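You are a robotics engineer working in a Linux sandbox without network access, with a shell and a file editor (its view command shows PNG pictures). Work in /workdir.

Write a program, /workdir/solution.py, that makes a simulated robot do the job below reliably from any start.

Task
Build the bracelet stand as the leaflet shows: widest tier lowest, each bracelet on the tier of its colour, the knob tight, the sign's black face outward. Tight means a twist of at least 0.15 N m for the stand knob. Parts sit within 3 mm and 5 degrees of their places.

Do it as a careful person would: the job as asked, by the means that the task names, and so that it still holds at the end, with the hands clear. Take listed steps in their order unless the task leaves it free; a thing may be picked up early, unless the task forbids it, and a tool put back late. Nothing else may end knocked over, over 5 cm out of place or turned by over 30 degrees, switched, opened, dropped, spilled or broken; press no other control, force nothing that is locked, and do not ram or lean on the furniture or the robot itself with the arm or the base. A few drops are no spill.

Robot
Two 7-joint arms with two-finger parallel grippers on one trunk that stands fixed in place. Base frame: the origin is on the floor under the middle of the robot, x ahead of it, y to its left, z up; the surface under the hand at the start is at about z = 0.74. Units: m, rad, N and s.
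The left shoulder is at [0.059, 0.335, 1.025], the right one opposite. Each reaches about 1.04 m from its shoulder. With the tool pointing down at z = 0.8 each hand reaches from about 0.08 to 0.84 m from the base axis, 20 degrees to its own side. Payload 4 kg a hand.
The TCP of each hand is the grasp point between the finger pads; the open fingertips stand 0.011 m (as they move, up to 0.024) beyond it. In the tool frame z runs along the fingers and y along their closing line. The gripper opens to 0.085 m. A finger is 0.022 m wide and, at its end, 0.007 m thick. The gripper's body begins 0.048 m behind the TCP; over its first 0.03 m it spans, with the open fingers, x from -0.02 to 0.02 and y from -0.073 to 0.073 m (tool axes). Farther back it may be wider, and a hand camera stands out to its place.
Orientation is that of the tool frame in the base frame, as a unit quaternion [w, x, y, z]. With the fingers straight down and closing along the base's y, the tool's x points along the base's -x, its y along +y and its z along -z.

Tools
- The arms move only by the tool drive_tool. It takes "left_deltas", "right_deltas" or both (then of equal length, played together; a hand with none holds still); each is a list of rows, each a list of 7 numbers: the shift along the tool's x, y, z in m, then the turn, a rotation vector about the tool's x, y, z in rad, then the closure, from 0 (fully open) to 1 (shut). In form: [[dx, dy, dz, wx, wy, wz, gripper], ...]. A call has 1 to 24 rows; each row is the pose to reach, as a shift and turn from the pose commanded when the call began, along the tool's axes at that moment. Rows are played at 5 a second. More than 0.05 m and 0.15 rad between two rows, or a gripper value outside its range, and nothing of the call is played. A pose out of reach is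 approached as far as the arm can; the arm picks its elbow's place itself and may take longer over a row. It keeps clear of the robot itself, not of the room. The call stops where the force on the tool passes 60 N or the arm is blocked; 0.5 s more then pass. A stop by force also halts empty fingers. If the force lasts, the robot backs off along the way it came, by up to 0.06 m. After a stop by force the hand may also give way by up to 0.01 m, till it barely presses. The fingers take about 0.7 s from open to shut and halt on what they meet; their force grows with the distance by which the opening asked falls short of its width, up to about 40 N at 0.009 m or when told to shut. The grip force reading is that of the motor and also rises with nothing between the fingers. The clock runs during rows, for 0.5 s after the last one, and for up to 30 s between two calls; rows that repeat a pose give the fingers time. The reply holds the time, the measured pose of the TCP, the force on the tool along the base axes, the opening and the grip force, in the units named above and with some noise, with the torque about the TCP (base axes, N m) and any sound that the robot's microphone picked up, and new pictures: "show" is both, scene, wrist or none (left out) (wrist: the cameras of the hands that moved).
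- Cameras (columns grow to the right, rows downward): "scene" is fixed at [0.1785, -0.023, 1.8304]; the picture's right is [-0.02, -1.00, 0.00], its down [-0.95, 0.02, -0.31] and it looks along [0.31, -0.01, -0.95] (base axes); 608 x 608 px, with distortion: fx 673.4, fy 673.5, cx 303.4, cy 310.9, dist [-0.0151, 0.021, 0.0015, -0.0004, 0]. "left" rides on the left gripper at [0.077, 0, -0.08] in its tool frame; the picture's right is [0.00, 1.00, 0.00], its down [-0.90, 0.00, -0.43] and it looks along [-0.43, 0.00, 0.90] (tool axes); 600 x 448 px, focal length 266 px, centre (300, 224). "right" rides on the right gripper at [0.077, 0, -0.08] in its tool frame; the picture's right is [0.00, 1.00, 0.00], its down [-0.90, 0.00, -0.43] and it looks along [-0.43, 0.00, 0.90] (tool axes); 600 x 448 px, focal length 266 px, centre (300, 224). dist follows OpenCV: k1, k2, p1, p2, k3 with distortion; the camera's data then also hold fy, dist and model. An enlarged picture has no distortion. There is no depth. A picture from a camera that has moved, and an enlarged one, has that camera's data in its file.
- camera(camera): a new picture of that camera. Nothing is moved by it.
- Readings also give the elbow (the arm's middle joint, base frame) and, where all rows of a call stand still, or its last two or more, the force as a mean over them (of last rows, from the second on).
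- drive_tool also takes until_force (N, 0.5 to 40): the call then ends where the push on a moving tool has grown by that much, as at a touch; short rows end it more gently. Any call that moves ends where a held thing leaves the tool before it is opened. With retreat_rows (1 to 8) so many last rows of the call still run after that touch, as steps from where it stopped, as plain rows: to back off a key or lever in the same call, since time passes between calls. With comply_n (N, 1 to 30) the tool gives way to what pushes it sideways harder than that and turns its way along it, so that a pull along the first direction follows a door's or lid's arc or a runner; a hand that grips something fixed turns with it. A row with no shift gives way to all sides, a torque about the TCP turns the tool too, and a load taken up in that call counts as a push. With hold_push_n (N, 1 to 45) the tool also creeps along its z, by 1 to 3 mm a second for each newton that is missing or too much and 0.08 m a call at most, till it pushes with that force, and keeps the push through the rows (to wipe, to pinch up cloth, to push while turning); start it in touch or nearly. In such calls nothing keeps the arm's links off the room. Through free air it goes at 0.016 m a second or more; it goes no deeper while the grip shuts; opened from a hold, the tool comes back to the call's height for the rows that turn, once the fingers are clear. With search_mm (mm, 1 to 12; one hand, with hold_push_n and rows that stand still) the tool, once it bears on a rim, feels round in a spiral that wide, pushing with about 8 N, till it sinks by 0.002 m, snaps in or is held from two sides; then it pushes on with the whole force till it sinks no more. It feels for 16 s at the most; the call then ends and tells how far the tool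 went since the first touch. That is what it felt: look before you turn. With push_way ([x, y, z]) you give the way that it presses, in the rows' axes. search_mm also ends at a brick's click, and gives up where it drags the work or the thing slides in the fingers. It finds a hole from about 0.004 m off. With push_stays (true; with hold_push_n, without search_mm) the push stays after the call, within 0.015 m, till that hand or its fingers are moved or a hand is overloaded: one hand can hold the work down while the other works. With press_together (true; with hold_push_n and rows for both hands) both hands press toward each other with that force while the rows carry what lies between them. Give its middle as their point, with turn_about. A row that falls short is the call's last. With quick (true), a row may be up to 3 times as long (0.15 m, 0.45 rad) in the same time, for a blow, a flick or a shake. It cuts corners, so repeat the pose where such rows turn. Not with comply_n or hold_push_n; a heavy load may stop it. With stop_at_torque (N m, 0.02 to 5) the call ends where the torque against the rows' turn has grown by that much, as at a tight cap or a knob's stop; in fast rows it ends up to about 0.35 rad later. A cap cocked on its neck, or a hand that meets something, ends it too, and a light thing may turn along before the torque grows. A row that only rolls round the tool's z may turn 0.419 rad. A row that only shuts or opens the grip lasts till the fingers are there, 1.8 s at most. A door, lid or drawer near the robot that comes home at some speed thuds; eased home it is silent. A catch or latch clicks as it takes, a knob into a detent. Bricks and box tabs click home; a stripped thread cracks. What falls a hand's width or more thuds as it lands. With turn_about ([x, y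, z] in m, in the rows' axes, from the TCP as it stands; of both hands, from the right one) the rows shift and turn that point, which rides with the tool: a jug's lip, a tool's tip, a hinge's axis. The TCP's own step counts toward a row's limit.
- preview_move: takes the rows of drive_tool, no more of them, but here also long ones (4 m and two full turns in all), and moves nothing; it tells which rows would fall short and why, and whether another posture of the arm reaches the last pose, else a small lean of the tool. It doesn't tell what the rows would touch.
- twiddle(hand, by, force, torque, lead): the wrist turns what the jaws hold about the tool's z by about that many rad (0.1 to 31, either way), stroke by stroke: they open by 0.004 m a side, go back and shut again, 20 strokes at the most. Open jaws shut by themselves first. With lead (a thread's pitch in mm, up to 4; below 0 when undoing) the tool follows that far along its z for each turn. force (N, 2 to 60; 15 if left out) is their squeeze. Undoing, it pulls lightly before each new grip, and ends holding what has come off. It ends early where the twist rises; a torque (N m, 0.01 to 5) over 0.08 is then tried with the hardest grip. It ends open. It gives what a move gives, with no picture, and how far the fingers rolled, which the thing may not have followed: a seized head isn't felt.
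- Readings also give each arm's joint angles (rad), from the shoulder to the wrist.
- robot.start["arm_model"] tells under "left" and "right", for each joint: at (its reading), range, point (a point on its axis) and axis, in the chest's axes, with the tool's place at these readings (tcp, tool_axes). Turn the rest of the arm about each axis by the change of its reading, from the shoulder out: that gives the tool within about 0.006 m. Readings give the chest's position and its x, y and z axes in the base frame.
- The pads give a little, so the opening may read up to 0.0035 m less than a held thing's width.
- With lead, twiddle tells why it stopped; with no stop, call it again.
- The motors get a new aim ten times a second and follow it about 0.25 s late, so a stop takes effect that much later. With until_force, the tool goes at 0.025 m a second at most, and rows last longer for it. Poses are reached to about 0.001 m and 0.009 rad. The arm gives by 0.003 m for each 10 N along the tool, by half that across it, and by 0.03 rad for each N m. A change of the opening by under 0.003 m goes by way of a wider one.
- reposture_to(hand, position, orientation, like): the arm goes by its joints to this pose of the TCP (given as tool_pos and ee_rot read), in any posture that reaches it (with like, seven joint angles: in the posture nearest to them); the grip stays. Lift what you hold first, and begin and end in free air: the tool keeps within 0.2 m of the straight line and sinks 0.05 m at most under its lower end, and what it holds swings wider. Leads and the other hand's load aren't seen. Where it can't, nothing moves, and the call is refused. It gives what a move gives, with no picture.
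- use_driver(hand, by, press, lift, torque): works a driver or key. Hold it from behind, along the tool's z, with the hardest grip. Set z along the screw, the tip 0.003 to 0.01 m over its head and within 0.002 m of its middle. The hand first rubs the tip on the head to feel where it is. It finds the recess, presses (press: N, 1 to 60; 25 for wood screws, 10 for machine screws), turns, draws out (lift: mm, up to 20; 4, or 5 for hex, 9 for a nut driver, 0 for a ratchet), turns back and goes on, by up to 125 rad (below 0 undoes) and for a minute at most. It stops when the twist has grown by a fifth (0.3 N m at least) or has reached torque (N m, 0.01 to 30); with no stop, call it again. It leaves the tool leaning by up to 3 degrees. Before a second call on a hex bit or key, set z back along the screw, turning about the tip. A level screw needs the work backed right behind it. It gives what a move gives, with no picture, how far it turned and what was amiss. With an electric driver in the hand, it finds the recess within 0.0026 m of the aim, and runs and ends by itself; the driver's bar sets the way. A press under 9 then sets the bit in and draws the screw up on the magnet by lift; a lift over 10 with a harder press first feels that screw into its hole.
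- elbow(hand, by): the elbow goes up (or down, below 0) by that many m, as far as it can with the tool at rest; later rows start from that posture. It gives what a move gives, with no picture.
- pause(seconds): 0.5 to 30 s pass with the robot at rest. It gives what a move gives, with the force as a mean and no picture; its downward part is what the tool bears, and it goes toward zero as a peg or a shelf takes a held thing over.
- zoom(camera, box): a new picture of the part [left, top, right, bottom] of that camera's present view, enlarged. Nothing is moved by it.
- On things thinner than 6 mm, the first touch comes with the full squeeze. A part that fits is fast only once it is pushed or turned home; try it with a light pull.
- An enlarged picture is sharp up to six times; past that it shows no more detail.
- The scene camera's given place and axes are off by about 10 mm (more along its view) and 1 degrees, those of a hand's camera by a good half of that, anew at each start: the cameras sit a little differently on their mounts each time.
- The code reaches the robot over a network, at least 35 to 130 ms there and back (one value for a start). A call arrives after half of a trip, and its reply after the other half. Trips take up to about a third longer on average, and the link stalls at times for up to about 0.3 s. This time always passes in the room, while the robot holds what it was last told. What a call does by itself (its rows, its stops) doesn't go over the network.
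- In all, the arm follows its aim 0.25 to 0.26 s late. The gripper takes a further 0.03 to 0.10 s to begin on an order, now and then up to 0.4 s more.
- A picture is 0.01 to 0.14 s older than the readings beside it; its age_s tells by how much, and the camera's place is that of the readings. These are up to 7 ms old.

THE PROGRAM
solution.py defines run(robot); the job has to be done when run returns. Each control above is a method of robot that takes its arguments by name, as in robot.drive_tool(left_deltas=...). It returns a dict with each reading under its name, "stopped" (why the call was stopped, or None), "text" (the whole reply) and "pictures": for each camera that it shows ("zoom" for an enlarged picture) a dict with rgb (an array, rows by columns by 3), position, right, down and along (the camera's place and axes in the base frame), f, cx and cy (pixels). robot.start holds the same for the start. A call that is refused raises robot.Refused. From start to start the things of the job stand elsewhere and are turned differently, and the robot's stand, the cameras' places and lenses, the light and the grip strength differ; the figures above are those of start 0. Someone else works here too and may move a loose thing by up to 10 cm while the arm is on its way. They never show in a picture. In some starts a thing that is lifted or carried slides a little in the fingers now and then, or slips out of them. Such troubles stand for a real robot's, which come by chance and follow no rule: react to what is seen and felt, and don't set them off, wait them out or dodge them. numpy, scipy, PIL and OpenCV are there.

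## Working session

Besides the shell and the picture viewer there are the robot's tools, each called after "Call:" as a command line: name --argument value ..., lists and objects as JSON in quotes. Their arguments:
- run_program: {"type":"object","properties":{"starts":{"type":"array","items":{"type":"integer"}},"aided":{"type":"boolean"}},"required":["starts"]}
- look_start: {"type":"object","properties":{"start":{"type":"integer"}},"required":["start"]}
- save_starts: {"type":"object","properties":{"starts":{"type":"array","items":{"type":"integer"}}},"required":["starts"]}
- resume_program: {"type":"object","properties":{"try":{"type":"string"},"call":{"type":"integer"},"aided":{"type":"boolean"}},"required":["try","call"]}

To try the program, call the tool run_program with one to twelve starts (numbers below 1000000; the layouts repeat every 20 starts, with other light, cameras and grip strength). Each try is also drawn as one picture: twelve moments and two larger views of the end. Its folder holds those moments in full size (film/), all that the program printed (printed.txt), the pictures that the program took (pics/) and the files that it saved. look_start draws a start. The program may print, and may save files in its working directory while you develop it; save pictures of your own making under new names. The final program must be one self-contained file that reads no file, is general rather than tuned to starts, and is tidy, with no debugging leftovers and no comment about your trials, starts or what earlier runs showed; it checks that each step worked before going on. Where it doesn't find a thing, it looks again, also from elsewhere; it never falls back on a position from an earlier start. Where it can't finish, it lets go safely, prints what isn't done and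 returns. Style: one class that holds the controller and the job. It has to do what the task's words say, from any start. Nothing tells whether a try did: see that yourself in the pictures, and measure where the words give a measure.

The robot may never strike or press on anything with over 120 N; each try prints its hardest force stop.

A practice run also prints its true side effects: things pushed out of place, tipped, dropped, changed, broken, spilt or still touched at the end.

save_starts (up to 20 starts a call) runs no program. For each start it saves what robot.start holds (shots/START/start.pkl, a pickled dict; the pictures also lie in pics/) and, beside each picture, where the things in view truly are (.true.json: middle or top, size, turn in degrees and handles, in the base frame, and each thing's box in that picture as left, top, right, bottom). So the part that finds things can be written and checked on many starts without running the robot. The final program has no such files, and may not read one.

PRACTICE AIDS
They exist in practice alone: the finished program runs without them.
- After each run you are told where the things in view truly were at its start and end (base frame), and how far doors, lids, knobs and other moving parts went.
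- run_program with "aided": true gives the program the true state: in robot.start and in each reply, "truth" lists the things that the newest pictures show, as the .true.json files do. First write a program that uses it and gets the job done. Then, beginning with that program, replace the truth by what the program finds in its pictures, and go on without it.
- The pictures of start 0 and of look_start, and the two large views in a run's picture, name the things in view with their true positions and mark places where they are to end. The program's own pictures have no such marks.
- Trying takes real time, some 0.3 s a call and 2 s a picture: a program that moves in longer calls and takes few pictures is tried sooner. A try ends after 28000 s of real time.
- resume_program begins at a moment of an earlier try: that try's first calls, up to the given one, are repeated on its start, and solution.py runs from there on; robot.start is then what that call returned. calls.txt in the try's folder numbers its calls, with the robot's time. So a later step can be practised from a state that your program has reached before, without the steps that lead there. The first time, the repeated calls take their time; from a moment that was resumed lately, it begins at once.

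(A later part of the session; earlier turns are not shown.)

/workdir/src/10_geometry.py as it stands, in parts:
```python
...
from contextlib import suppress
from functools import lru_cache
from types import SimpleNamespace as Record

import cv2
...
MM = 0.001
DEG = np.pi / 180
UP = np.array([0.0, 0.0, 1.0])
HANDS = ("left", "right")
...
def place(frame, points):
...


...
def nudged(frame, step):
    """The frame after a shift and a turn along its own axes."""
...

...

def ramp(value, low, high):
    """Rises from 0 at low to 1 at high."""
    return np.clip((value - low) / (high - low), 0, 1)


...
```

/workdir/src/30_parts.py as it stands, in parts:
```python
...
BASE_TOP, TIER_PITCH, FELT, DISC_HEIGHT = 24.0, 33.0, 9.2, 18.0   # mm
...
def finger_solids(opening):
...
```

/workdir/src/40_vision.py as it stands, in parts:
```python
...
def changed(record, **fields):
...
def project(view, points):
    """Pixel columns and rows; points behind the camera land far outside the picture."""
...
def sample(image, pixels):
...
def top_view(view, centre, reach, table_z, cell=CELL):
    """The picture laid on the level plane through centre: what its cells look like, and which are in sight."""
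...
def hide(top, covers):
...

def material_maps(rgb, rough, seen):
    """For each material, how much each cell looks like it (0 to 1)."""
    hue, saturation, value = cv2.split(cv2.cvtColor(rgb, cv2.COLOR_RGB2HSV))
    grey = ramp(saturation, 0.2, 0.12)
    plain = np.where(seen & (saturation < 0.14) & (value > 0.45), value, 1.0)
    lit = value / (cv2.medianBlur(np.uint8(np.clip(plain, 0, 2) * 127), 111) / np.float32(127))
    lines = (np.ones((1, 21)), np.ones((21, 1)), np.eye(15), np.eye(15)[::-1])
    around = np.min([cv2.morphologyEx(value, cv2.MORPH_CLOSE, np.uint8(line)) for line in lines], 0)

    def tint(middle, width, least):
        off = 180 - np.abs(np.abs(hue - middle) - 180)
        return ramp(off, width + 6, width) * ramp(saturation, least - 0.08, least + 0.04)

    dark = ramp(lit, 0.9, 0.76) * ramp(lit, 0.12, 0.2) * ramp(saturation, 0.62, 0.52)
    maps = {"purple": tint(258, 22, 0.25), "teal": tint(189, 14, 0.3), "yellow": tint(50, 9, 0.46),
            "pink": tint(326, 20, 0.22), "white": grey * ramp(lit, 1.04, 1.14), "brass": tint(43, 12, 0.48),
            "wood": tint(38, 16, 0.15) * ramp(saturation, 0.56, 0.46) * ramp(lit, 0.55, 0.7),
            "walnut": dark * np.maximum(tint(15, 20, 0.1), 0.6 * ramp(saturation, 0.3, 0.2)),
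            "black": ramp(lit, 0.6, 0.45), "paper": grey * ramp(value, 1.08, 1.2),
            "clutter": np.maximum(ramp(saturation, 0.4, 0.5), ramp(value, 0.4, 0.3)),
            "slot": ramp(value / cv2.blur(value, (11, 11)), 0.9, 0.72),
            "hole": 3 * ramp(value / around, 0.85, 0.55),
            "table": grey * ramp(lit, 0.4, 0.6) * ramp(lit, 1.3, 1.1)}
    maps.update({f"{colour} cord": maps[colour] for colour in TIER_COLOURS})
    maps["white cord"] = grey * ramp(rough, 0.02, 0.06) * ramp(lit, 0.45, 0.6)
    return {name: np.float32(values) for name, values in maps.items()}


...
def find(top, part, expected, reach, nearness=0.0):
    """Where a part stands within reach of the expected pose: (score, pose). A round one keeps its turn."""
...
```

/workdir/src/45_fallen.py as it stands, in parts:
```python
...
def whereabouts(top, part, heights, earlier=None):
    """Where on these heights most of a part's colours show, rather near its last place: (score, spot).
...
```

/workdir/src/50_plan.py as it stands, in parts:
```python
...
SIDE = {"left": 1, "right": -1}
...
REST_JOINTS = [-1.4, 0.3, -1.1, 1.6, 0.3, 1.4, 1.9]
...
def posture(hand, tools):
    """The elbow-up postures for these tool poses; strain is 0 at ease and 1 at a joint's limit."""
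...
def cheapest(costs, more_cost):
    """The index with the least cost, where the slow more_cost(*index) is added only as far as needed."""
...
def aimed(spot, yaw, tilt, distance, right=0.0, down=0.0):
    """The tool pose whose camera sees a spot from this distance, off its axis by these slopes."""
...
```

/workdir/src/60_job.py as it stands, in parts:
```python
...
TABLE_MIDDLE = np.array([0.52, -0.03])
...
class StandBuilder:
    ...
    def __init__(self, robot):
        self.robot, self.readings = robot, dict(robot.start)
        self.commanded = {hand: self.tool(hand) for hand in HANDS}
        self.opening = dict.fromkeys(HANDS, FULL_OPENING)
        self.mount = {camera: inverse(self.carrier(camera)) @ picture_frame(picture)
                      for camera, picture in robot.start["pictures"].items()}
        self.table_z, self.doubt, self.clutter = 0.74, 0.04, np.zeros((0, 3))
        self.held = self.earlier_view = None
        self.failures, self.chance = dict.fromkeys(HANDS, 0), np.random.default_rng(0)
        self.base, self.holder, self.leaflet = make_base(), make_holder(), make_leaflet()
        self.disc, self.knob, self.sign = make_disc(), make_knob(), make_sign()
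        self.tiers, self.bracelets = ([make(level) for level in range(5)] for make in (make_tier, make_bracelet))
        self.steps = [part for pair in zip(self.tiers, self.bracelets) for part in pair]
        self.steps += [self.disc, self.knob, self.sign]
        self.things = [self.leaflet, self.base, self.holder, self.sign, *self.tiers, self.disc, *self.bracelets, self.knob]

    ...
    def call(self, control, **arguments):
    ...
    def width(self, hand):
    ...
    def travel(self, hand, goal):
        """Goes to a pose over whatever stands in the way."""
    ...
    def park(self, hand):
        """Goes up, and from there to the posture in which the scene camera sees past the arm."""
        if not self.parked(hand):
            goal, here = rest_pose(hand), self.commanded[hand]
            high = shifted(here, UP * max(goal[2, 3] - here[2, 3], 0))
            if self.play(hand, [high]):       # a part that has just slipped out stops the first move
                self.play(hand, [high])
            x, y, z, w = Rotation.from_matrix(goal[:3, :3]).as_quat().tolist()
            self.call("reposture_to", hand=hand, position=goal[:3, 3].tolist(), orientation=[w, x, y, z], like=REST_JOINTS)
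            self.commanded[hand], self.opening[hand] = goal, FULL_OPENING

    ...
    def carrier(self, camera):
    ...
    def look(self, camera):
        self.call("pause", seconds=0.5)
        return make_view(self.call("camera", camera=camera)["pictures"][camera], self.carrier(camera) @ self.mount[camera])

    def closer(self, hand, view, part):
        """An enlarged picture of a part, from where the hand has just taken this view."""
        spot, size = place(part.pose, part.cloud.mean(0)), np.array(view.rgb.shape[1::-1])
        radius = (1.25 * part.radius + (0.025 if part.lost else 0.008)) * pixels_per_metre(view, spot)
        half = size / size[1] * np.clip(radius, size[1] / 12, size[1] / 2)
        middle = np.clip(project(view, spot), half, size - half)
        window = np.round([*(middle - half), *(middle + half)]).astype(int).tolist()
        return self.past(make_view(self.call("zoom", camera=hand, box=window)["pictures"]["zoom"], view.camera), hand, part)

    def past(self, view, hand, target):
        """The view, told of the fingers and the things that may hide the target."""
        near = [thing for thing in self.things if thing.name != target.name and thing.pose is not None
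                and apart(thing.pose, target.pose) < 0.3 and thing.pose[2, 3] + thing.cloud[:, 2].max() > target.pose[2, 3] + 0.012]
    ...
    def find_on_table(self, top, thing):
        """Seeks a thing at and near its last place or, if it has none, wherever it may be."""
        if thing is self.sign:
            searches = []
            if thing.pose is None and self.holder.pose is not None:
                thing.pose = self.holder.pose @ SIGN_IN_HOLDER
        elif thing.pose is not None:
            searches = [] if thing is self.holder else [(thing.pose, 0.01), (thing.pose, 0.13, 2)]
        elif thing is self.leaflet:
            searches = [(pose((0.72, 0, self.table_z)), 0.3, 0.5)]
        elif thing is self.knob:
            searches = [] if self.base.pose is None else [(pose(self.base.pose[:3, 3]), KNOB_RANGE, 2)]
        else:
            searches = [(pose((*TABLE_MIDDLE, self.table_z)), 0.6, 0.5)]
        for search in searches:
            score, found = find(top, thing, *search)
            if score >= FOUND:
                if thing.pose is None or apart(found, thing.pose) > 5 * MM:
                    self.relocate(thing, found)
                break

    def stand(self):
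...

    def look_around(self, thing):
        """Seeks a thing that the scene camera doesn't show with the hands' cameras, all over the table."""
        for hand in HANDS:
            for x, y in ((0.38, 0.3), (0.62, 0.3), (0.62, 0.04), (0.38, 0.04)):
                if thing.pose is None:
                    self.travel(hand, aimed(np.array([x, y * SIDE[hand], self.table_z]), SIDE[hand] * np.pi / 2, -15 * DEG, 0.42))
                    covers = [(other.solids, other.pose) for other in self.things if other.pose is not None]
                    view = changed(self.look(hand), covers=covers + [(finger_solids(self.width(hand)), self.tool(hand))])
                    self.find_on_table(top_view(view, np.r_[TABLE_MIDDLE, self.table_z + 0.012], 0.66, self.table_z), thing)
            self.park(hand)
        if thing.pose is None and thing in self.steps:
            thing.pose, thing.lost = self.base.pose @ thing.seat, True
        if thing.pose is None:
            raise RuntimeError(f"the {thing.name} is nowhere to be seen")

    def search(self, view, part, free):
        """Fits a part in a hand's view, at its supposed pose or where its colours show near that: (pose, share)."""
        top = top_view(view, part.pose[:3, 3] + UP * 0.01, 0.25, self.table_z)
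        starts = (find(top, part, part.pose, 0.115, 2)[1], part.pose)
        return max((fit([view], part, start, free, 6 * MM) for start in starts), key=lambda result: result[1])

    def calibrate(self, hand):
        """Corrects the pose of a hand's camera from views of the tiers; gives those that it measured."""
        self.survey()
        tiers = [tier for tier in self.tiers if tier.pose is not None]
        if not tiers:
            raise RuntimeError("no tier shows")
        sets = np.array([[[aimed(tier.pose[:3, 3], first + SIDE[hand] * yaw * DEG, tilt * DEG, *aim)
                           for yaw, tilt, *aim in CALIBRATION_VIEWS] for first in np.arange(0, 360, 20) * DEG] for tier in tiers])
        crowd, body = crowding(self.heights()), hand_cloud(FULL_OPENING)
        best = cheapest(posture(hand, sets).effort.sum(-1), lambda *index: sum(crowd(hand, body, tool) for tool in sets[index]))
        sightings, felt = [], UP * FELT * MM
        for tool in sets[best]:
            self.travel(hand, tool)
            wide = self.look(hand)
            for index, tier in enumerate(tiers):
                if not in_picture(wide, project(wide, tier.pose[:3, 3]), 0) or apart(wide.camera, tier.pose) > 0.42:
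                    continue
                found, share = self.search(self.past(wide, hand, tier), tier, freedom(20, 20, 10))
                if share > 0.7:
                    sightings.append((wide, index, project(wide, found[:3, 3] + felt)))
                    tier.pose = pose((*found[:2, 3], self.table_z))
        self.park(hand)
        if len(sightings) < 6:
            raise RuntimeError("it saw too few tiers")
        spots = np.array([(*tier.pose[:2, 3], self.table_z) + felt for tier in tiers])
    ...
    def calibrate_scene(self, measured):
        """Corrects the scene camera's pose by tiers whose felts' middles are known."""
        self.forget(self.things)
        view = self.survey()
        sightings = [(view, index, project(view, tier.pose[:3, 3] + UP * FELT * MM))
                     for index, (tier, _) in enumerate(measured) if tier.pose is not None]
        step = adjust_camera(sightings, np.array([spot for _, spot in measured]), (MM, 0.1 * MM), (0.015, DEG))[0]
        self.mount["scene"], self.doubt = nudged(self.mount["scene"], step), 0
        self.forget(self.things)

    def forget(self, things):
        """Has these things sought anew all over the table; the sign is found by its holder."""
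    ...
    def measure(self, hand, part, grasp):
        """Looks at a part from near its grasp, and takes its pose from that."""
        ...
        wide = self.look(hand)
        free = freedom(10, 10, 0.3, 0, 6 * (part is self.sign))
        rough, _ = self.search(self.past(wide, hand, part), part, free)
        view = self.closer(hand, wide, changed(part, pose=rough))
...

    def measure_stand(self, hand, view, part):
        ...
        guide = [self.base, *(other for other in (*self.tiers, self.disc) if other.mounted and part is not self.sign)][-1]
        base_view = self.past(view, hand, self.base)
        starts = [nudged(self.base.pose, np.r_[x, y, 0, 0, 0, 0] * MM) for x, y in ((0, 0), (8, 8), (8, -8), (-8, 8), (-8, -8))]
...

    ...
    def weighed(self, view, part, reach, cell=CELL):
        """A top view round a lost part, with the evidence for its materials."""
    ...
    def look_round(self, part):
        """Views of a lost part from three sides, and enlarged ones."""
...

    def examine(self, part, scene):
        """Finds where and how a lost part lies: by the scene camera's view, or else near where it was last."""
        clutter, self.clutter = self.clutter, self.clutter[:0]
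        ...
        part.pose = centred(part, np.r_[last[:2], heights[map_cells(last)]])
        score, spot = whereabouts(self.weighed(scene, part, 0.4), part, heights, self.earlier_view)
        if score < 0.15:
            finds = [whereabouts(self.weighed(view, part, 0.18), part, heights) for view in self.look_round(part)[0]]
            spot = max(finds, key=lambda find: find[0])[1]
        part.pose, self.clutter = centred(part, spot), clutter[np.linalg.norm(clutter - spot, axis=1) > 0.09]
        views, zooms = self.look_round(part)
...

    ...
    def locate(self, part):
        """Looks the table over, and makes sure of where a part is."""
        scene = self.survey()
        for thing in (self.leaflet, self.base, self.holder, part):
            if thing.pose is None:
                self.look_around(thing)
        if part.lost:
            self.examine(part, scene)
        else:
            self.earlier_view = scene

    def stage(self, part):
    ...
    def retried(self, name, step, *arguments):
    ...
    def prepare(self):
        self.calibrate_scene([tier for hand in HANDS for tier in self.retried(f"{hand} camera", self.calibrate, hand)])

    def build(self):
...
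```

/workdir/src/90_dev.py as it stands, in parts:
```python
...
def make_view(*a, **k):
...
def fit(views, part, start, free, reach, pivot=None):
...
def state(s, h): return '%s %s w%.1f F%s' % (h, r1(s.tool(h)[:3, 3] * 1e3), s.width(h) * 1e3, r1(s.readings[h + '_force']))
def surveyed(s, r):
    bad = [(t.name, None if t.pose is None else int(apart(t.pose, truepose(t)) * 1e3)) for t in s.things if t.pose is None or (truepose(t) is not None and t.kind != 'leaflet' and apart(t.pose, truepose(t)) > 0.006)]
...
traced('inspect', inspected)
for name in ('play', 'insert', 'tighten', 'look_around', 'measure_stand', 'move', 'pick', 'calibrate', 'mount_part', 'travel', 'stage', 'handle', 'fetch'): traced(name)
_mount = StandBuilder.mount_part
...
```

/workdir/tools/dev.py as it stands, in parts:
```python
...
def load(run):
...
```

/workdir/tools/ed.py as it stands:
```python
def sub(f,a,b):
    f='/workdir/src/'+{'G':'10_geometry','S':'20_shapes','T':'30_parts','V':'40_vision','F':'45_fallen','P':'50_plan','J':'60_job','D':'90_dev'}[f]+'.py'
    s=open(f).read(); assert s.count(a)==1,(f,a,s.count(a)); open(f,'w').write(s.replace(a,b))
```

Call:
save_starts --starts '[395,396,397,398,399,401,402,403,404,405,406,407,408,409,410,411,412,413,414,415]'

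```text
shots/395: start.pkl, pics/000_scene.true.json, pics/000_right.true.json, pics/000_left.true.json
shots/396: start.pkl, pics/000_scene.true.json, pics/000_right.true.json, pics/000_left.true.json
shots/397: start.pkl, pics/000_scene.true.json, pics/000_right.true.json, pics/000_left.true.json
shots/398: start.pkl, pics/000_scene.true.json, pics/000_right.true.json, pics/000_left.true.json
shots/399: start.pkl, pics/000_scene.true.json, pics/000_right.true.json, pics/000_left.true.json
shots/401: start.pkl, pics/000_scene.true.json, pics/000_right.true.json, pics/000_left.true.json
shots/402: start.pkl, pics/000_scene.true.json, pics/000_right.true.json, pics/000_left.true.json
shots/403: start.pkl, pics/000_scene.true.json, pics/000_right.true.json, pics/000_left.true.json
shots/404: start.pkl, pics/000_scene.true.json, pics/000_right.true.json, pics/000_left.true.json
shots/405: start.pkl, pics/000_scene.true.json, pics/000_right.true.json, pics/000_left.true.json
shots/406: start.pkl, pics/000_scene.true.json, pics/000_right.true.json, pics/000_left.true.json
shots/407: start.pkl, pics/000_scene.true.json, pics/000_right.true.json, pics/000_left.true.json
shots/408: start.pkl, pics/000_scene.true.json, pics/000_right.true.json, pics/000_left.true.json
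shots/409: start.pkl, pics/000_scene.true.json, pics/000_right.true.json, pics/000_left.true.json
shots/410: start.pkl, pics/000_scene.true.json, pics/000_right.true.json, pics/000_left.true.json
shots/411: start.pkl, pics/000_scene.true.json, pics/000_right.true.json, pics/000_left.true.json
shots/412: start.pkl, pics/000_scene.true.json, pics/000_right.true.json, pics/000_left.true.json
shots/413: start.pkl, pics/000_scene.true.json, pics/000_right.true.json, pics/000_left.true.json
shots/414: start.pkl, pics/000_scene.true.json, pics/000_right.true.json, pics/000_left.true.json
shots/415: start.pkl, pics/000_scene.true.json, pics/000_right.true.json, pics/000_left.true.json
```

```bash
cd /workdir; python3 - <<'E'
import json,glob,os
import numpy as np
P=[]
for d in sorted(glob.glob('shots/*'),key=lambda s:int(s.split('/')[1])):
    j=json.load(open(d+'/pics/000_scene.json')); p=np.array(j['position']); P.append(p)
    if j['along'][2]>-0.88 or p[2]<1.65 or p[2]>2 or abs(p[1])>0.26 or p[0]>0.4: print(d,np.round(p,2),np.round(j['along'],2),round(j['f']))
print(len(P))
E
```

```text
shots/12 [ 0.16 -0.28  1.78] [ 0.26  0.26 -0.93] 525
shots/27 [0.07 0.   2.12] [ 0.26 -0.07 -0.96] 813
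shots/39 [0.13 0.01 2.13] [ 0.31  0.05 -0.95] 775
shots/220 [0.13 0.68 1.45] [ 0.44 -0.63 -0.64] 680
shots/311 [ 0.05 -0.94  1.12] [ 0.44  0.85 -0.3 ] 626
shots/316 [-0.12  0.07  2.18] [ 0.4  -0.01 -0.92] 813
shots/317 [0.16 0.22 2.12] [ 0.25 -0.2  -0.95] 731
shots/318 [0.29 0.62 1.52] [ 0.14 -0.64 -0.75] 635
shots/320 [0.14 0.17 2.17] [ 0.3  -0.15 -0.94] 784
shots/324 [-0.05  0.13  2.06] [ 0.35 -0.19 -0.92] 813
shots/327 [0.26 0.71 1.26] [ 0.24 -0.85 -0.48] 690
shots/332 [-0.09  0.02  2.09] [ 0.37 -0.08 -0.92] 811
shots/333 [ 0.22 -0.3   1.8 ] [ 0.13  0.35 -0.93] 644
shots/334 [ 0.16 -0.08  2.15] [ 0.26  0.04 -0.97] 782
shots/336 [-0.02  0.03  2.22] [ 0.33 -0.   -0.94] 813
shots/342 [-0.1   0.06  2.07] [ 0.41  0.02 -0.91] 813
shots/347 [ 0.02 -0.15  2.11] [ 0.29  0.07 -0.95] 800
shots/353 [0.03 0.07 2.18] [ 0.3  -0.03 -0.95] 813
shots/354 [-0.13 -0.94  1.61] [ 0.49  0.62 -0.61] 794
shots/356 [ 0.19 -0.82  1.43] [ 0.23  0.81 -0.54] 527
shots/357 [0.16 0.3  2.1 ] [ 0.23 -0.25 -0.94] 712
shots/368 [ 0.21 -0.73  1.45] [ 0.28  0.68 -0.68] 648
shots/374 [ 0.18 -0.8   1.39] [ 0.34  0.71 -0.62] 581
shots/375 [0.04 0.12 2.15] [ 0.29 -0.15 -0.95] 813
shots/376 [ 0.   -0.31  2.18] [ 0.33  0.23 -0.91] 785
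shots/377 [ 0.18 -0.15  2.16] [ 0.21  0.08 -0.97] 772
shots/380 [ 0.1  -0.17  2.16] [ 0.3   0.1  -0.95] 793
shots/388 [ 0.2  -0.31  1.75] [ 0.26  0.23 -0.94] 547
shots/395 [ 0.13 -0.32  1.8 ] [ 0.32  0.25 -0.91] 564
shots/400 [0.05 0.15 2.14] [ 0.36 -0.12 -0.92] 813
shots/411 [-0.03  0.01  2.11] [ 0.34 -0.07 -0.94] 780
shots/412 [ 0.09 -0.29  1.76] [ 0.35  0.23 -0.91] 520
180
```

```bash
cd /workdir && cat tools/mont.py; python3 tools/mont.py /tmp/side.png 3 0.85 shots/{311,318,327,354,356,368,374}/pics/000_scene.png shots/336/pics/000_scene.png shots/357/pics/000_scene.png
```

```text
import sys
from PIL import Image, ImageDraw
out=sys.argv[1]; cols=int(sys.argv[2]); sc=float(sys.argv[3]); fs=sys.argv[4:]
ims=[Image.open(f).convert('RGB') for f in fs]
ims=[im.resize((int(im.width*sc),int(im.height*sc)),Image.LANCZOS) for im in ims]
w=max(i.width for i in ims);h=max(i.height for i in ims)
W=Image.new('RGB',(w*min(cols,len(ims)),h*((len(ims)+cols-1)//cols)))
for j,im in enumerate(ims):
    W.paste(im,((j%cols)*w,(j//cols)*h)); ImageDraw.Draw(W).text(((j%cols)*w+3,(j//cols)*h+3),fs[j][-24:],fill=(255,0,0))
W.save(out)
```

View /tmp/side.png

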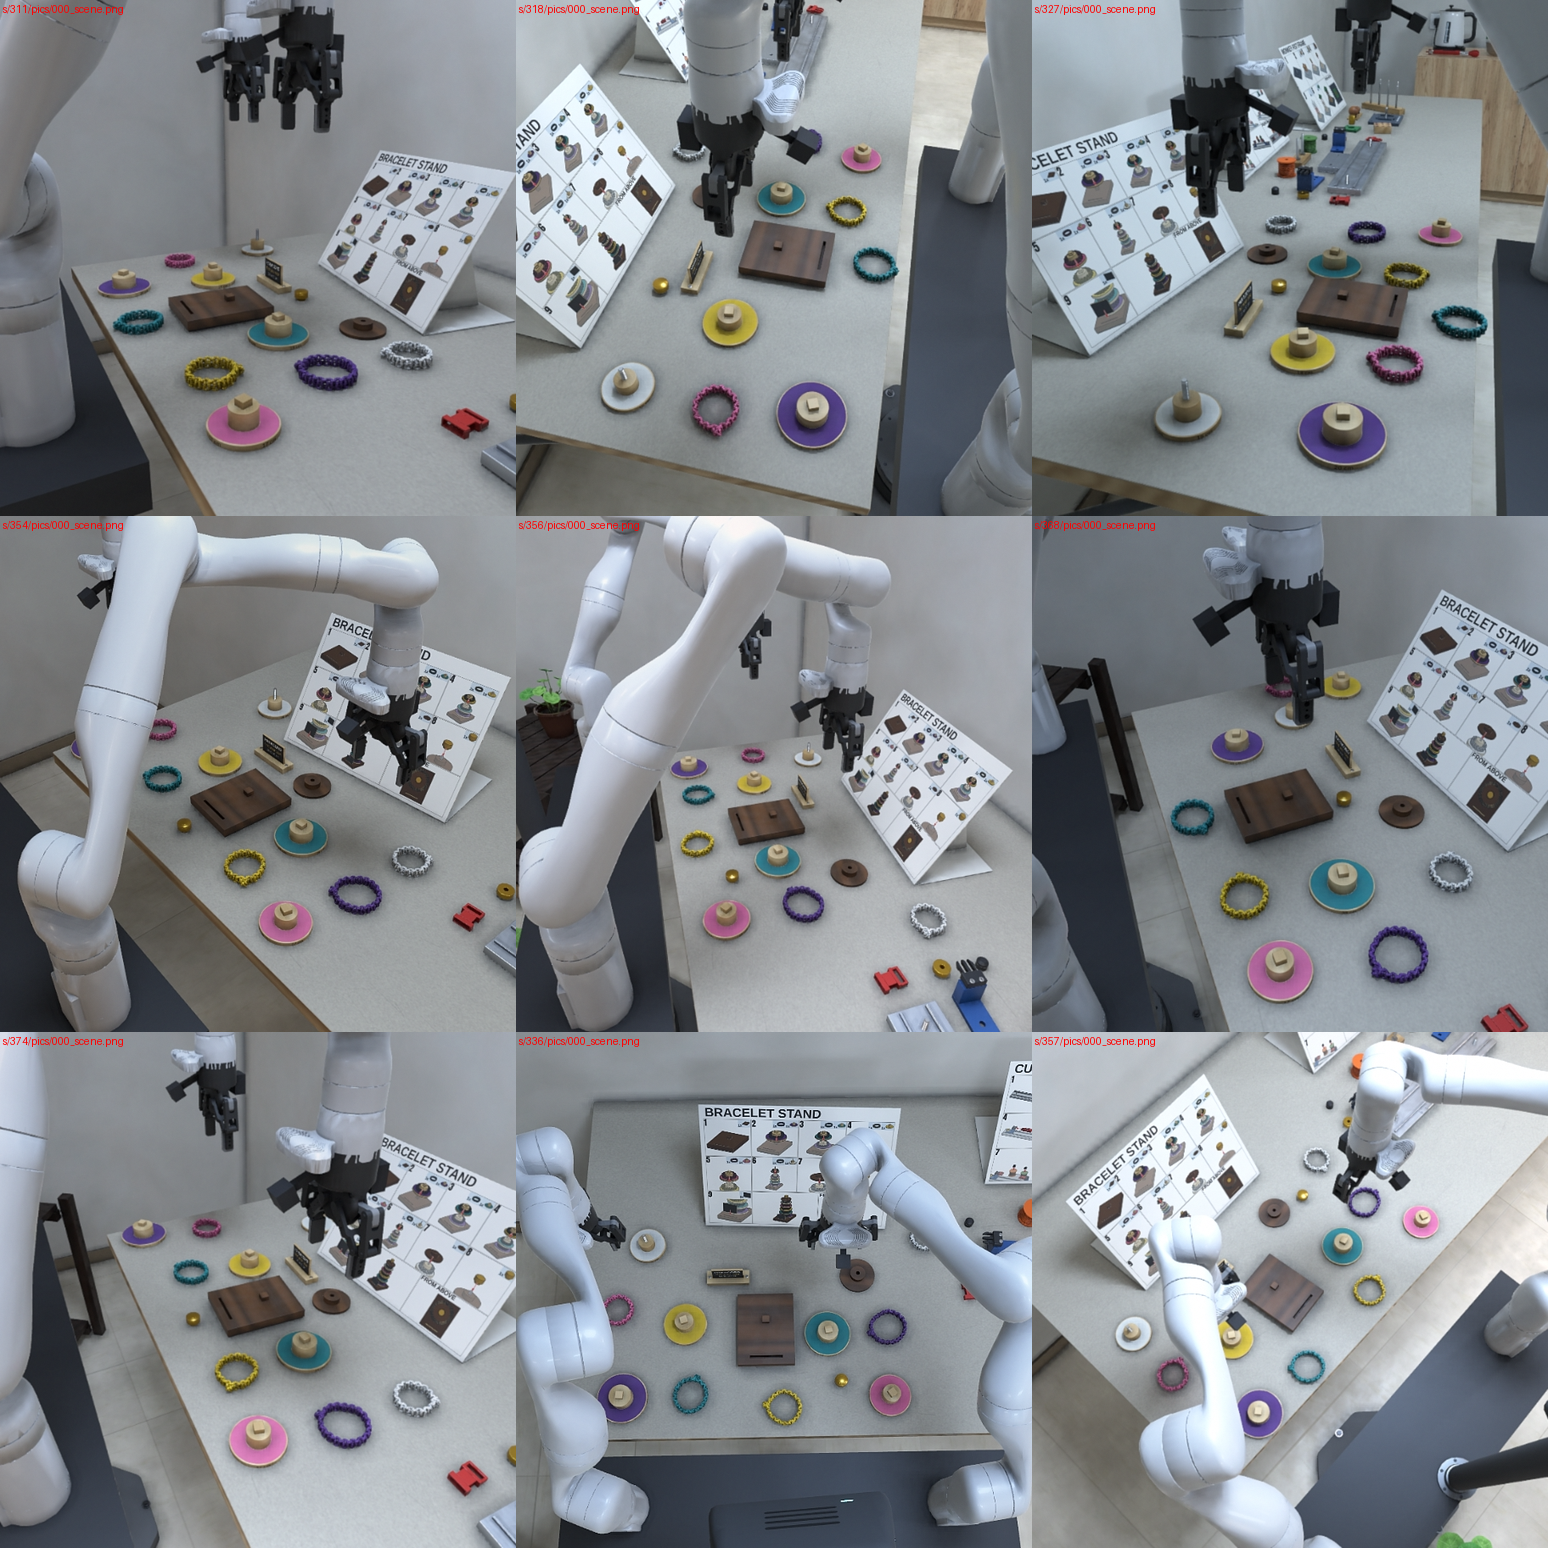

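```bash
cd /workdir && ls runs/021_start220 runs/021_start220/film; cat runs/021_start220/calls.txt | head -8 | cut -c1-200; python3 - <<'E'
import pickle,numpy as np
for s,n in ((221,54),(227,29)):
    L=pickle.load(open(f'runs/021_start{s}/log.pkl','rb'))['log']
    for e in L[n-7:n+4]:
        r=e['reply']; print(s,e['n'],e['control'],np.round(r['left_tool_pos'],3),np.round(r['left_ee_rot'],2),np.round(r['left_joint angles'],2),r.get('stopped')) if e['control'] not in('camera','pause') else None
S=pickle.load(open('shots/0/start.pkl','rb')); print([j['range'] for j in S['arm_model']['left']['joints']] if 'joints' in S['arm_model']['left'] else S['arm_model']['left'])
E
python3 - <<'E'
import json,glob,numpy as np,collections
P=collections.defaultdict(list)
for i in range(20):
    for t in json.load(open(f'/workdir/shots/{i}/pics/000_scene.true.json'))['things']: P[t['name']].append(t['centre'])
for k,v in P.items():
    if len(v)>12: print(k,len(v),np.min(v,0)[:2],np.max(v,0)[:2])
E
```

```text
runs/021_start220:
calls.txt
dev.txt
film
film.png
log.pkl
pics
printed.txt
solution.py

runs/021_start220/film:
00_0s.png
01_11s.png
02_11s.png
03_31s.png
04_43s.png
05_55s.png
06_62s.png
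07_77s.png
08_84s.png
09_90s.png
10_97s.png
11_97s.png
1 1.2 s drive_tool
2 6.0 s reposture_to
3 7.0 s drive_tool
4 10.1 s reposture_to
5 11.3 s pause
6 11.4 s camera
7 24.3 s drive_tool
8 25.4 s pause
221 48 drive_tool [0.42  0.173 0.834] [-0.11  0.84  0.49  0.19] [ 1.16  0.63  0.6   2.    0.15  0.66 -1.81] None
221 51 drive_tool [0.547 0.15  0.891] [ 0.09  0.85  0.49 -0.15] [ 0.24  0.72  0.15  1.39 -0.44  1.22 -0.98] None
221 54 drive_tool [0.547 0.15  1.099] [ 0.08  0.85  0.49 -0.15] [ 0.24  0.59  0.17  0.94 -0.41  1.76 -1.19] None
221 55 drive_tool [0.547 0.15  1.1  ] [ 0.08  0.85  0.49 -0.15] [ 0.24  0.59  0.17  0.93 -0.41  1.76 -1.19] None
221 56 reposture_to [0.33 0.55 1.1 ] [ 0.   -0.71  0.71 -0.  ] [-1.57  0.2  -1.06  1.57  0.17  1.47  2.07] None
227 23 drive_tool [0.415 0.014 0.833] [-0.11  0.85  0.49  0.19] [ 1.17  0.77  0.32  1.58  0.22  1.   -2.1 ] None
227 26 drive_tool [ 0.542 -0.004  0.892] [ 0.09  0.85  0.49 -0.15] [ 0.39  0.81 -0.07  1.21 -0.33  1.18 -1.35] None
227 29 drive_tool [ 0.542 -0.004  1.1  ] [ 0.09  0.85  0.49 -0.15] [ 0.41  0.72 -0.04  0.7  -0.33  1.74 -1.55] None
227 30 drive_tool [ 0.542 -0.005  1.1  ] [ 0.09  0.85  0.49 -0.15] [ 0.41  0.72 -0.04  0.7  -0.33  1.75 -1.55] None
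227 31 reposture_to [0.33 0.55 1.1 ] [ 0.   -0.71  0.71 -0.  ] [-1.58  0.2  -1.08  1.57  0.18  1.48  2.06] None
{'at': [-0.23126, 0.55868, -0.85783, 1.47341, 0.42848, 1.30516, 2.47732], 'range': [[-3.05433, 3.05433], [-2.19911, 2.19911], [-3.05433, 3.05433], [0.03491, 2.53073], [-3.05433, 3.05433], [-2.04204, 2.04204], [-3.05433, 3.05433]], 'point': [[0.06, 0.33, -0.1284], [0.0588, 0.3352, 0.0], [0.1658, 0.367, 0.1784], [0.2714, 0.3875, 0.3594], [0.4268, 0.2586, 0.3072], [0.5072, 0.1955, 0.2794], [0.5071, 0.1954, 0.1119]], 'axis': [[0.0, 0.0, -1.0], [-0.2291, 0.9734, 0.0], [0.5159, 0.1214, 0.848], [0.4744, 0.7837, -0.4009], [0.7601, -0.5944, -0.2626], [0.6161, 0.7877, 0.0001], [0.0, 0.0001, -1.0]], 'slides': [False, False, False, False, False, False, False], 'tcp': [0.507, 0.1954, -0.0301], 'tool_axes': [[-1.0, -0.0005, 0.0], [-0.0005, 1.0, 0.0001], [0.0, 0.0001, -1.0]]}
stand base 20 [ 0.318 -0.15 ] [0.557 0.057]
purple tier 20 [0.273 0.102] [0.493 0.372]
purple sample bracelet 20 [ 0.396 -0.521] [ 0.591 -0.222]
teal tier 20 [ 0.402 -0.304] [ 0.581 -0.082]
teal sample bracelet 20 [ 0.225 -0.127] [0.43  0.208]
yellow tier 20 [0.366 0.005] [0.722 0.274]
yellow sample bracelet 20 [ 0.226 -0.325] [0.424 0.007]
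pink tier 20 [ 0.225 -0.475] [ 0.453 -0.196]
pink sample bracelet 20 [0.309 0.031] [0.677 0.381]
white tier 20 [0.546 0.134] [0.82 0.37]
white sample bracelet 20 [ 0.52  -0.474] [ 0.808 -0.226]
top disc 20 [ 0.556 -0.321] [0.722 0.013]
size sign 20 [ 0.558 -0.075] [0.708 0.125]
stand knob 20 [ 0.272 -0.282] [0.708 0.213]
red buckle socket 16 [ 0.521 -0.623] [ 0.621 -0.423]
```

```bash
cd /workdir && python3 tools/mont.py /tmp/h.png 3 0.8 shots/327/pics/000_left.png shots/311/pics/000_right.png runs/021_start220/film/09_90s.png; python3 -c "
from PIL import Image; print(Image.open('/workdir/runs/021_start220/film/09_90s.png').size)"
```

```text
(640, 400)
```

View /tmp/h.png

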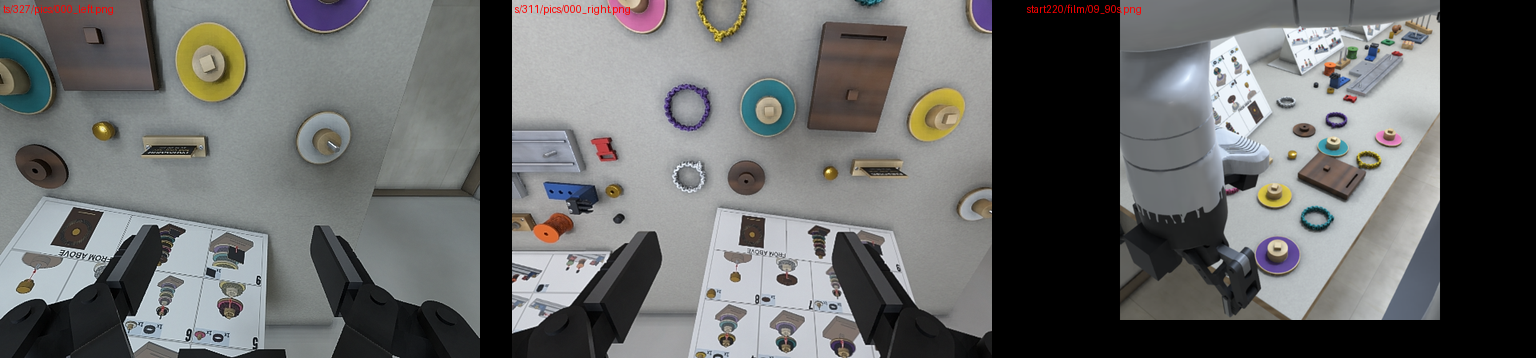

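```bash
cd /workdir && cat src/45_fallen.py; grep -n "finger_solids\|self.look(" src/60_job.py
```

```text
# ---------------------------------------------------------------- a lost part, which may lie anyhow

def weigh(top, part, things):
    """Notes how much better each material of a part explains each cell than the table and the known things do."""
    def region(points):
        image = np.zeros_like(top.seen)
        image[tuple(np.round(cells_of(top, points)).astype(int).clip(0, len(image) - 1).T)] = 1
        return cv2.dilate(image, np.ones((int(2 * MM / top.cell) * 2 + 1,) * 2))

    usual, in_front = np.zeros((2, *top.seen.shape))
    for thing in things:
        for solid in thing.solids:
            points = place(thing.pose, skin(solid, 2 * MM))
            usual = np.maximum(usual, region(points) * top.maps.get(solid.material, 0))
            in_front = np.maximum(in_front, region(points[points[:, 2] > top.points[0, 0, 2]]))
    top.gains = {}
    for name in filter(None, part.dots.materials):
        look, table = top.maps[name], top.maps["table"] * {"white": 0, "black": 0.4}.get(name, 1)
        gain = look - np.maximum(usual, table * (1 - look))
        top.gains[name] = np.float32(np.maximum(gain, 0.8 * in_front - 1) * top.seen)
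    return top


def whereabouts(top, part, heights, earlier=None):
    """Where on these heights most of a part's colours show, rather near its last place: (score, spot).

    What looks as it did in an earlier view of the same camera counts less.
    """
    evidence = np.max(list(top.gains.values()), 0).clip(0, 1)
    if earlier:
        change = cv2.GaussianBlur(np.log(top.view.rgb + 12) - np.log(earlier.rgb + 12), (0, 0), 1)
        evidence *= 0.15 + 0.85 * ramp(sample(np.abs(change).max(-1), top.pixels), 0.04, 0.12)
    spots = np.dstack([top.points[..., :2], heights[map_cells(top.points)]])
    evidence = cv2.GaussianBlur(evidence, (0, 0), 0.6 * part.radius / top.cell)
    scores = sample(evidence, cells_of(top, spots + UP * 0.012)[..., ::-1])
    distance = np.linalg.norm(spots[..., :2] - part.pose[:2, 3], axis=-1)
    best = np.unravel_index(np.argmax((scores + 0.1) / (1 + (distance / 0.25) ** 2)), scores.shape)
    return scores[best], spots[best]


def centred(part, spot):
    """A part's pose, moved so that its middle is as high over a spot as when it stands on it."""
    return shifted(part.pose, spot + part.middle - place(part.pose, part.middle))


def orientations(part, step):
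    """Rotations about this step apart for the looks that a part can have; only the small parts tumble right over."""
    spins = np.arange(0, np.pi, step) if part.kind == "sign" else (0,)
    return [turn(UP * bearing) @ turn((0, lean, 0)) @ turn(UP * spin) for spin in spins
            for lean in np.linspace(0, np.pi if part.kind in SMALL_PARTS else np.pi / 2, int(np.pi / step) + 1)
            for bearing in np.linspace(0, 2 * np.pi, int(2 * np.pi * np.sin(lean) / step) + 1, endpoint=False)]


def match_in_space(tops, part, rotations, centre, reach, table_z):
    """For each rotation, where within reach of centre a part best explains these top views: (score, pose), best first."""
    steps = np.linspace(-reach, reach, 21)
    spots = centre + np.stack(np.meshgrid(steps, steps, steps), -1).reshape(21, -1, 3)
    results = []
    for rotation in rotations:
        frame, score = pose(centre - rotation @ part.middle, rotation), 0
        for top in tops:
            total = sum(cv2.filter2D(top.gains[name], -1, np.float32(region), borderType=cv2.BORDER_CONSTANT)
                        for name, region in stencil(top, part.dots, frame)[0].items())
            origin = (frame[:2, 3] - top.points[0, 0, :2]) / top.cell
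            score += sample(total, (origin + cells_of(top, spots) - cells_of(top, centre))[..., ::-1])
        over = lowest(part.cloud, frame) + spots[..., 2] - centre[2] - table_z
        score *= ramp(over, -6 * MM, -MM) / (1 + np.abs(over))
        best = np.unravel_index(np.argmax(score), score.shape)
        results.append((score[best], shifted(frame, spots[best] - centre)))
    return sorted(results, key=lambda result: -result[0])


def likely_poses(tops, part, table_z):
    """The best upright pose of a part near its supposed place, and the best four that differ clearly: (score, pose)."""
    axes, kept = np.s_[:3, :3] if part.kind == "sign" else np.s_[:3, 2], []
    rough = match_in_space(tops, part, orientations(part, 22 * DEG), place(part.pose, part.middle), 0.04, table_z)
    frame = next(frame for _, frame in rough if lean_of(frame) < DEG)
    yield match_in_space(tops, part, [frame[:3, :3]], place(frame, part.middle), 5 * MM, table_z)[0]
    for _, frame in rough:
        if len(kept) < 4 and all(np.abs(frame[axes] - other[axes]).max() > 0.6 for other in kept):
            kept.append(frame)
    turns = [vector for vector in np.mgrid[-1:2, -1:2, -1:2].reshape(3, -1).T if part.kind == "sign" or not vector[2]]
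    for frame in kept:
        for step, reach in ((12, 12), (8, 8), (4, 5), (2, 5)):
            rotations = [frame[:3, :3] @ turn(vector * step * DEG) for vector in turns]
            score, frame = match_in_space(tops, part, rotations, place(frame, part.middle), reach * MM, table_z)[0]
        yield score, frame


def lettering(view, sign, frame):
    """How strongly the heading shows under the sign's top edge."""
    y, z = np.mgrid[-25:25:0.4, 38:47:0.4]
    points = np.dstack([np.full_like(y, -2.6), y, z]) * MM
    strip = sample(np.log(view.rgb.mean(-1) + 12), project(view, place(frame, points)))
    shown = visible(view, sign.solids, points.reshape(-1, 3), frame)
    return (cv2.morphologyEx(strip, cv2.MORPH_TOPHAT, np.ones((9, 9))).ravel() * shown).mean()


def pose_of_lost(tops, zooms, part, table_z):
    """The pose that best explains these top views and enlarged views of a part."""
    free, results = freedom(6, 6, 6, 10, 10 * (part.kind == "sign")), []
    for score, frame in likely_poses(tops, part, table_z):
        found, share = fit(zooms, part, frame, free, 0.2 * part.radius, frame @ pose(part.middle))
        results.append((score * (0.5 + share), found))
    score, found = max(results, key=lambda result: result[0])
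    if score <= 0:
        raise RuntimeError("it can't be made out")
    if part.kind == "bracelet":
        return found @ upright((0, 0, 0), next(filter(None, (knot_turn(view, part, found) for view in zooms)), 0))
    if part.kind == "sign":
        # If the lettering doesn't show, the sign is taken to have turned as little as it can.
        return max(found, found @ pose(2 * part.middle, turn((np.pi, 0, 0))), key=lambda frame: (
            max(lettering(view, part, frame) for view in zooms) + 0.01 * frame[:3, 2] @ part.pose[:3, 2]))
    return found
188:        return changed(view, covers=[(finger_solids(self.width(hand)), self.tool(hand))]
193:        top = top_view(self.look("scene"), np.r_[TABLE_MIDDLE, self.table_z + 0.012], 0.66, self.table_z)
241:                    view = changed(self.look(hand), covers=covers + [(finger_solids(self.width(hand)), self.tool(hand))])
268:            wide = self.look(hand)
316:        wide = self.look(hand)
344:        view = changed(view, covers=[(finger_solids(self.width(hand)), tool)])
365:            views.append(changed(self.look(hand), covers=[(finger_solids(self.width(hand)), self.tool(hand))]))
469:        found, share = fit([self.past(self.look(hand), hand, part)], part, part.pose, freedom(5, 5, 0.3), 3 * MM)
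588:            view = self.look(hand)
592:                self.measure_stand(hand, self.look(hand), part)
631:        view = self.look(hand)
```

```bash
cd /workdir && cp -r src src_021
python3 - <<'E'
exec(open('/workdir/tools/ed.py').read())
sub('J','''        self.held = self.earlier_view = None
''','''        self.held, self.earlier_views = None, []
        self.overhead = self.mount["scene"][2, 2] < -0.85      # whether the scene camera looks down on the table
''')
sub('J','''            x, y, z, w = Rotation.from_matrix(goal[:3, :3]).as_quat().tolist()
            self.call("reposture_to", hand=hand, position=goal[:3, 3].tolist(), orientation=[w, x, y, z], like=REST_JOINTS)
''','''            rotation = np.roll(Rotation.from_matrix(goal[:3, :3]).as_quat(), 1).tolist()
            try:
                self.call("reposture_to", hand=hand, position=goal[:3, 3].tolist(), orientation=rotation, like=REST_JOINTS)
            except RuntimeError:
                self.travel(hand, goal)
''')
sub('J','''        return make_view(self.call("camera", camera=camera)["pictures"][camera], self.carrier(camera) @ self.mount[camera])
''','''        picture = self.call("camera", camera=camera)["pictures"][camera]
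        fingers = [(finger_solids(self.width(camera)), self.tool(camera))] if camera in HANDS else []
        return make_view(picture, self.carrier(camera) @ self.mount[camera], fingers)
''')
sub('J','''        return self.past(make_view(self.call("zoom", camera=hand, box=window)["pictures"]["zoom"], view.camera), hand, part)

    def past(self, view, hand, target):
        """The view, told of the fingers and the things that may hide the target."""
''','''        picture = self.call("zoom", camera=hand, box=window)["pictures"]["zoom"]
        return self.past(make_view(picture, view.camera, view.covers), part)

    def past(self, view, target):
        """The view, told of the things that may hide the target."""
''')
sub('J','''        return changed(view, covers=[(finger_solids(self.width(hand)), self.tool(hand))]
                       + [(thing.solids, thing.pose) for thing in near])

    def survey(self):
        """Finds the loose things in the scene camera's picture; one that doesn't show keeps its place."""
        top = top_view(self.look("scene"), np.r_[TABLE_MIDDLE, self.table_z + 0.012], 0.66, self.table_z)
        for thing in self.things:
            if thing.lost:
                continue
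            if not thing.mounted:
                self.find_on_table(top, thing)
            hide(top, [(shown.solids, shown.pose) for shown in (self.stand() if thing is self.base else [thing])
                       if shown.pose is not None])
        self.clutter = top.points[cv2.erode(top.maps["clutter"] * top.seen, np.ones((3, 3))) > 0.5] + UP * 0.006
        return top.view

    def find_on_table(self, top, thing):
''','''        return changed(view, covers=view.covers + [(thing.solids, thing.pose) for thing in near])

    def overlook(self, hand):
        """Views from high over this hand's half of the table."""
        views = []
        for aside in (0.43, 0.2):
            spot = np.r_[TABLE_MIDDLE + (-0.04, SIDE[hand] * aside), self.table_z]
            self.travel(hand, aimed(spot, SIDE[hand] * np.pi / 2, -15 * DEG, 0.5))
            views.append(self.look(hand))
        self.park(hand)
        return views

    def survey(self, by_hands=False):
        """Finds the loose things from above, and gives the views; a thing that doesn't show keeps its place."""
        views = [self.look("scene")] if self.overhead and not by_hands else self.overlook("left") + self.overlook("right")
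        tops = [top_view(view, np.r_[TABLE_MIDDLE, self.table_z + 0.012], 0.66, self.table_z) for view in views]
        for thing in self.things:
            if thing.lost:
                continue
            if not thing.mounted:
                self.find_on_table(tops, thing)
            for top in tops:
                hide(top, [(shown.solids, shown.pose) for shown in (self.stand() if thing is self.base else [thing])
                           if shown.pose is not None])
        self.clutter = np.vstack([clutter_of(top) for top in tops])
        return views

    def find_on_table(self, tops, thing):
''')
sub('J','''            score, found = find(top, thing, *search)
''','''            score, found = best(find(top, thing, *search) for top in tops)
''')
s=open('/workdir/src/60_job.py').read()
a=s.index('    def look_around(self'); b=s.index('    def search(self')
s=s[:a]+s[b:]
s=s.replace('self.past(wide, hand, tier)','self.past(wide, tier)').replace('self.past(wide, hand, part)','self.past(wide, part)').replace('self.past(view, hand, ','self.past(view, ').replace('self.past(self.look(hand), hand, part)','self.past(self.look(hand), part)')
open('/workdir/src/60_job.py','w').write(s)
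sub('J','''        view = changed(view, covers=[(finger_solids(self.width(hand)), tool)])
''','')
sub('J','''            views.append(changed(self.look(hand), covers=[(finger_solids(self.width(hand)), self.tool(hand))]))
''','''            views.append(self.look(hand))
''')
sub('J','''        return max((fit([view], part, start, free, 6 * MM) for start in starts), key=lambda result: result[1])
''','''        return max((fit([view], part, start, free, 6 * MM) for start in starts), key=lambda result: result[1])
''')
sub('J','''        best = cheapest(posture(hand, sets).effort.sum(-1), lambda *index: sum(crowd(hand, body, tool) for tool in sets[index]))
        sightings, felt = [], UP * FELT * MM
        for tool in sets[best]:''','''        costs = posture(hand, sets).effort.sum(-1)
        chosen = cheapest(costs, lambda *index: sum(crowd(hand, body, tool) for tool in sets[index]))
        sightings, felt = [], UP * FELT * MM
        for tool in sets[chosen]:''')
sub('J','''        view = self.survey()
        sightings = [(view, index''','''        view, = self.survey()
        sightings = [(view, index''')
sub('J','''        self.mount["scene"], self.doubt = nudged(self.mount["scene"], step), 0
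        self.forget(self.things)
''','''        self.mount["scene"] = nudged(self.mount["scene"], step)
''')
sub('J','''        self.calibrate_scene([tier for hand in HANDS for tier in self.retried(f"{hand} camera", self.calibrate, hand)])
''','''        measured = [tier for hand in HANDS for tier in self.retried(f"{hand} camera", self.calibrate, hand)]
        if self.overhead:
            self.calibrate_scene(measured)
        self.doubt = 0
        self.forget(self.things)
''')
sub('J','''    def examine(self, part, scene):
        """Finds where and how a lost part lies: by the scene camera's view, or else near where it was last."""''','''    def examine(self, part, overviews):
        """Finds where and how a lost part lies: by the views from above, or else near where it was last."""''')
sub('J','''        score, spot = whereabouts(self.weighed(scene, part, 0.4), part, heights, self.earlier_view)
        if score < 0.15:
            finds = [whereabouts(self.weighed(view, part, 0.18), part, heights) for view in self.look_round(part)[0]]
            spot = max(finds, key=lambda find: find[0])[1]
''','''        score, spot = best(whereabouts(self.weighed(view, part, 0.4), part, heights, earlier)
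                           for view, earlier in zip_longest(overviews, self.earlier_views))
        if score < 0.15:
            _, spot = best(whereabouts(self.weighed(view, part, 0.18), part, heights) for view in self.look_round(part)[0])
''')
sub('J','''        scene = self.survey()
        for thing in (self.leaflet, self.base, self.holder, part):
            if thing.pose is None:
                self.look_around(thing)
        if part.lost:
            self.examine(part, scene)
        else:
            self.earlier_view = scene
''','''        overviews, fixtures = self.survey(), (self.leaflet, self.base, self.holder)
        if any(thing.pose is None for thing in (*fixtures, part)):
            self.survey(by_hands=True)
        for thing in fixtures:
            if thing.pose is None:
                raise RuntimeError(f"the {thing.name} is nowhere to be seen")
        if part.pose is None:
            part.pose, part.lost = self.base.pose @ part.seat, True
        if part.lost:
            self.examine(part, overviews)
        else:
            self.earlier_views = overviews
''')
sub('G','''from functools import lru_cache
''','''from functools import lru_cache
from itertools import zip_longest
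''')
sub('G','''def ramp(value''','''def best(finds):
    """Of pairs that begin with a score, the one with the highest."""
    return max(finds, key=lambda find: find[0])


def ramp(value''')
sub('V','''def material_maps(''','''def clutter_of(top):
    """Points on whatever stands out from the table and isn't hidden."""
    return top.points[cv2.erode(top.maps["clutter"] * top.seen, np.ones((3, 3))) > 0.5] + UP * 0.006


def material_maps(''')
sub('F','''        change = cv2.GaussianBlur(np.log(top.view.rgb + 12) - np.log(earlier.rgb + 12), (0, 0), 1)
        evidence *= 0.15 + 0.85 * ramp(sample(np.abs(change).max(-1), top.pixels), 0.04, 0.12)
''','''        now, before = (sample(cv2.GaussianBlur(np.log(view.rgb + 12), (0, 0), 1), project(view, top.points))
                       for view in (top.view, earlier))
        evidence *= 0.15 + 0.85 * ramp(np.abs(now - before).max(-1), 0.04, 0.12)
''')
sub('F','''    score, found = max(results, key=lambda result: result[0])
''','''    score, found = best(results)
''')
sub('D',"'tighten', 'look_around', ","'tighten', ")
sub('D',"def surveyed(s, r):","def surveyed(s, r, *a):")
E
grep -n "\bbest\b" src/[1-7]*.py | grep -v '"""' | cut -c1-170
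```

```text
src/10_geometry.py:93:def best(finds):
src/40_vision.py:163:    best = (0.0, frames[0])
src/40_vision.py:165:        return best
src/40_vision.py:183:        if score[cell] > best[0]:
src/40_vision.py:184:            best = (float(score[cell]), pose(np.r_[top.points[window][cell][:2], frame[2, 3]], frame[:3, :3]))
src/40_vision.py:185:    return best
src/40_vision.py:248:    best = np.argmax(np.minimum(peaks, 0.4) * (1 - 0.5 * np.abs(offsets[1:-1]) / span), 1)
src/40_vision.py:249:    rows = np.arange(len(best))
src/40_vision.py:250:    before, peak, after = (contrast[rows, best + k] for k in range(3))
src/40_vision.py:251:    offset = offsets[best + 1] + 0.25 * np.clip((before - after) / np.minimum(before - 2 * peak + after, -1e-6), -2, 2)
src/40_vision.py:252:    used = shown & (peaks[rows, best] > (0.2 if part.kind == "bracelet" else 0.04))
src/45_fallen.py:38:    best = np.unravel_index(np.argmax((scores + 0.1) / (1 + (distance / 0.25) ** 2)), scores.shape)
src/45_fallen.py:39:    return scores[best], spots[best]
src/45_fallen.py:69:        best = np.unravel_index(np.argmax(score), score.shape)
src/45_fallen.py:70:        results.append((score[best], shifted(frame, spots[best] - centre)))
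src/45_fallen.py:106:    score, found = best(results)
src/50_plan.py:86:    least, best = HOPELESS, None
src/50_plan.py:93:            least, best = cost, index
src/50_plan.py:94:    if best is None:
src/50_plan.py:96:    return best
src/60_job.py:237:            score, found = best(find(top, thing, *search) for top in tops)
src/60_job.py:377:        score, spot = best(whereabouts(self.weighed(view, part, 0.4), part, heights, earlier)
src/60_job.py:380:            _, spot = best(whereabouts(self.weighed(view, part, 0.18), part, heights) for view in self.look_round(part)[0])
```

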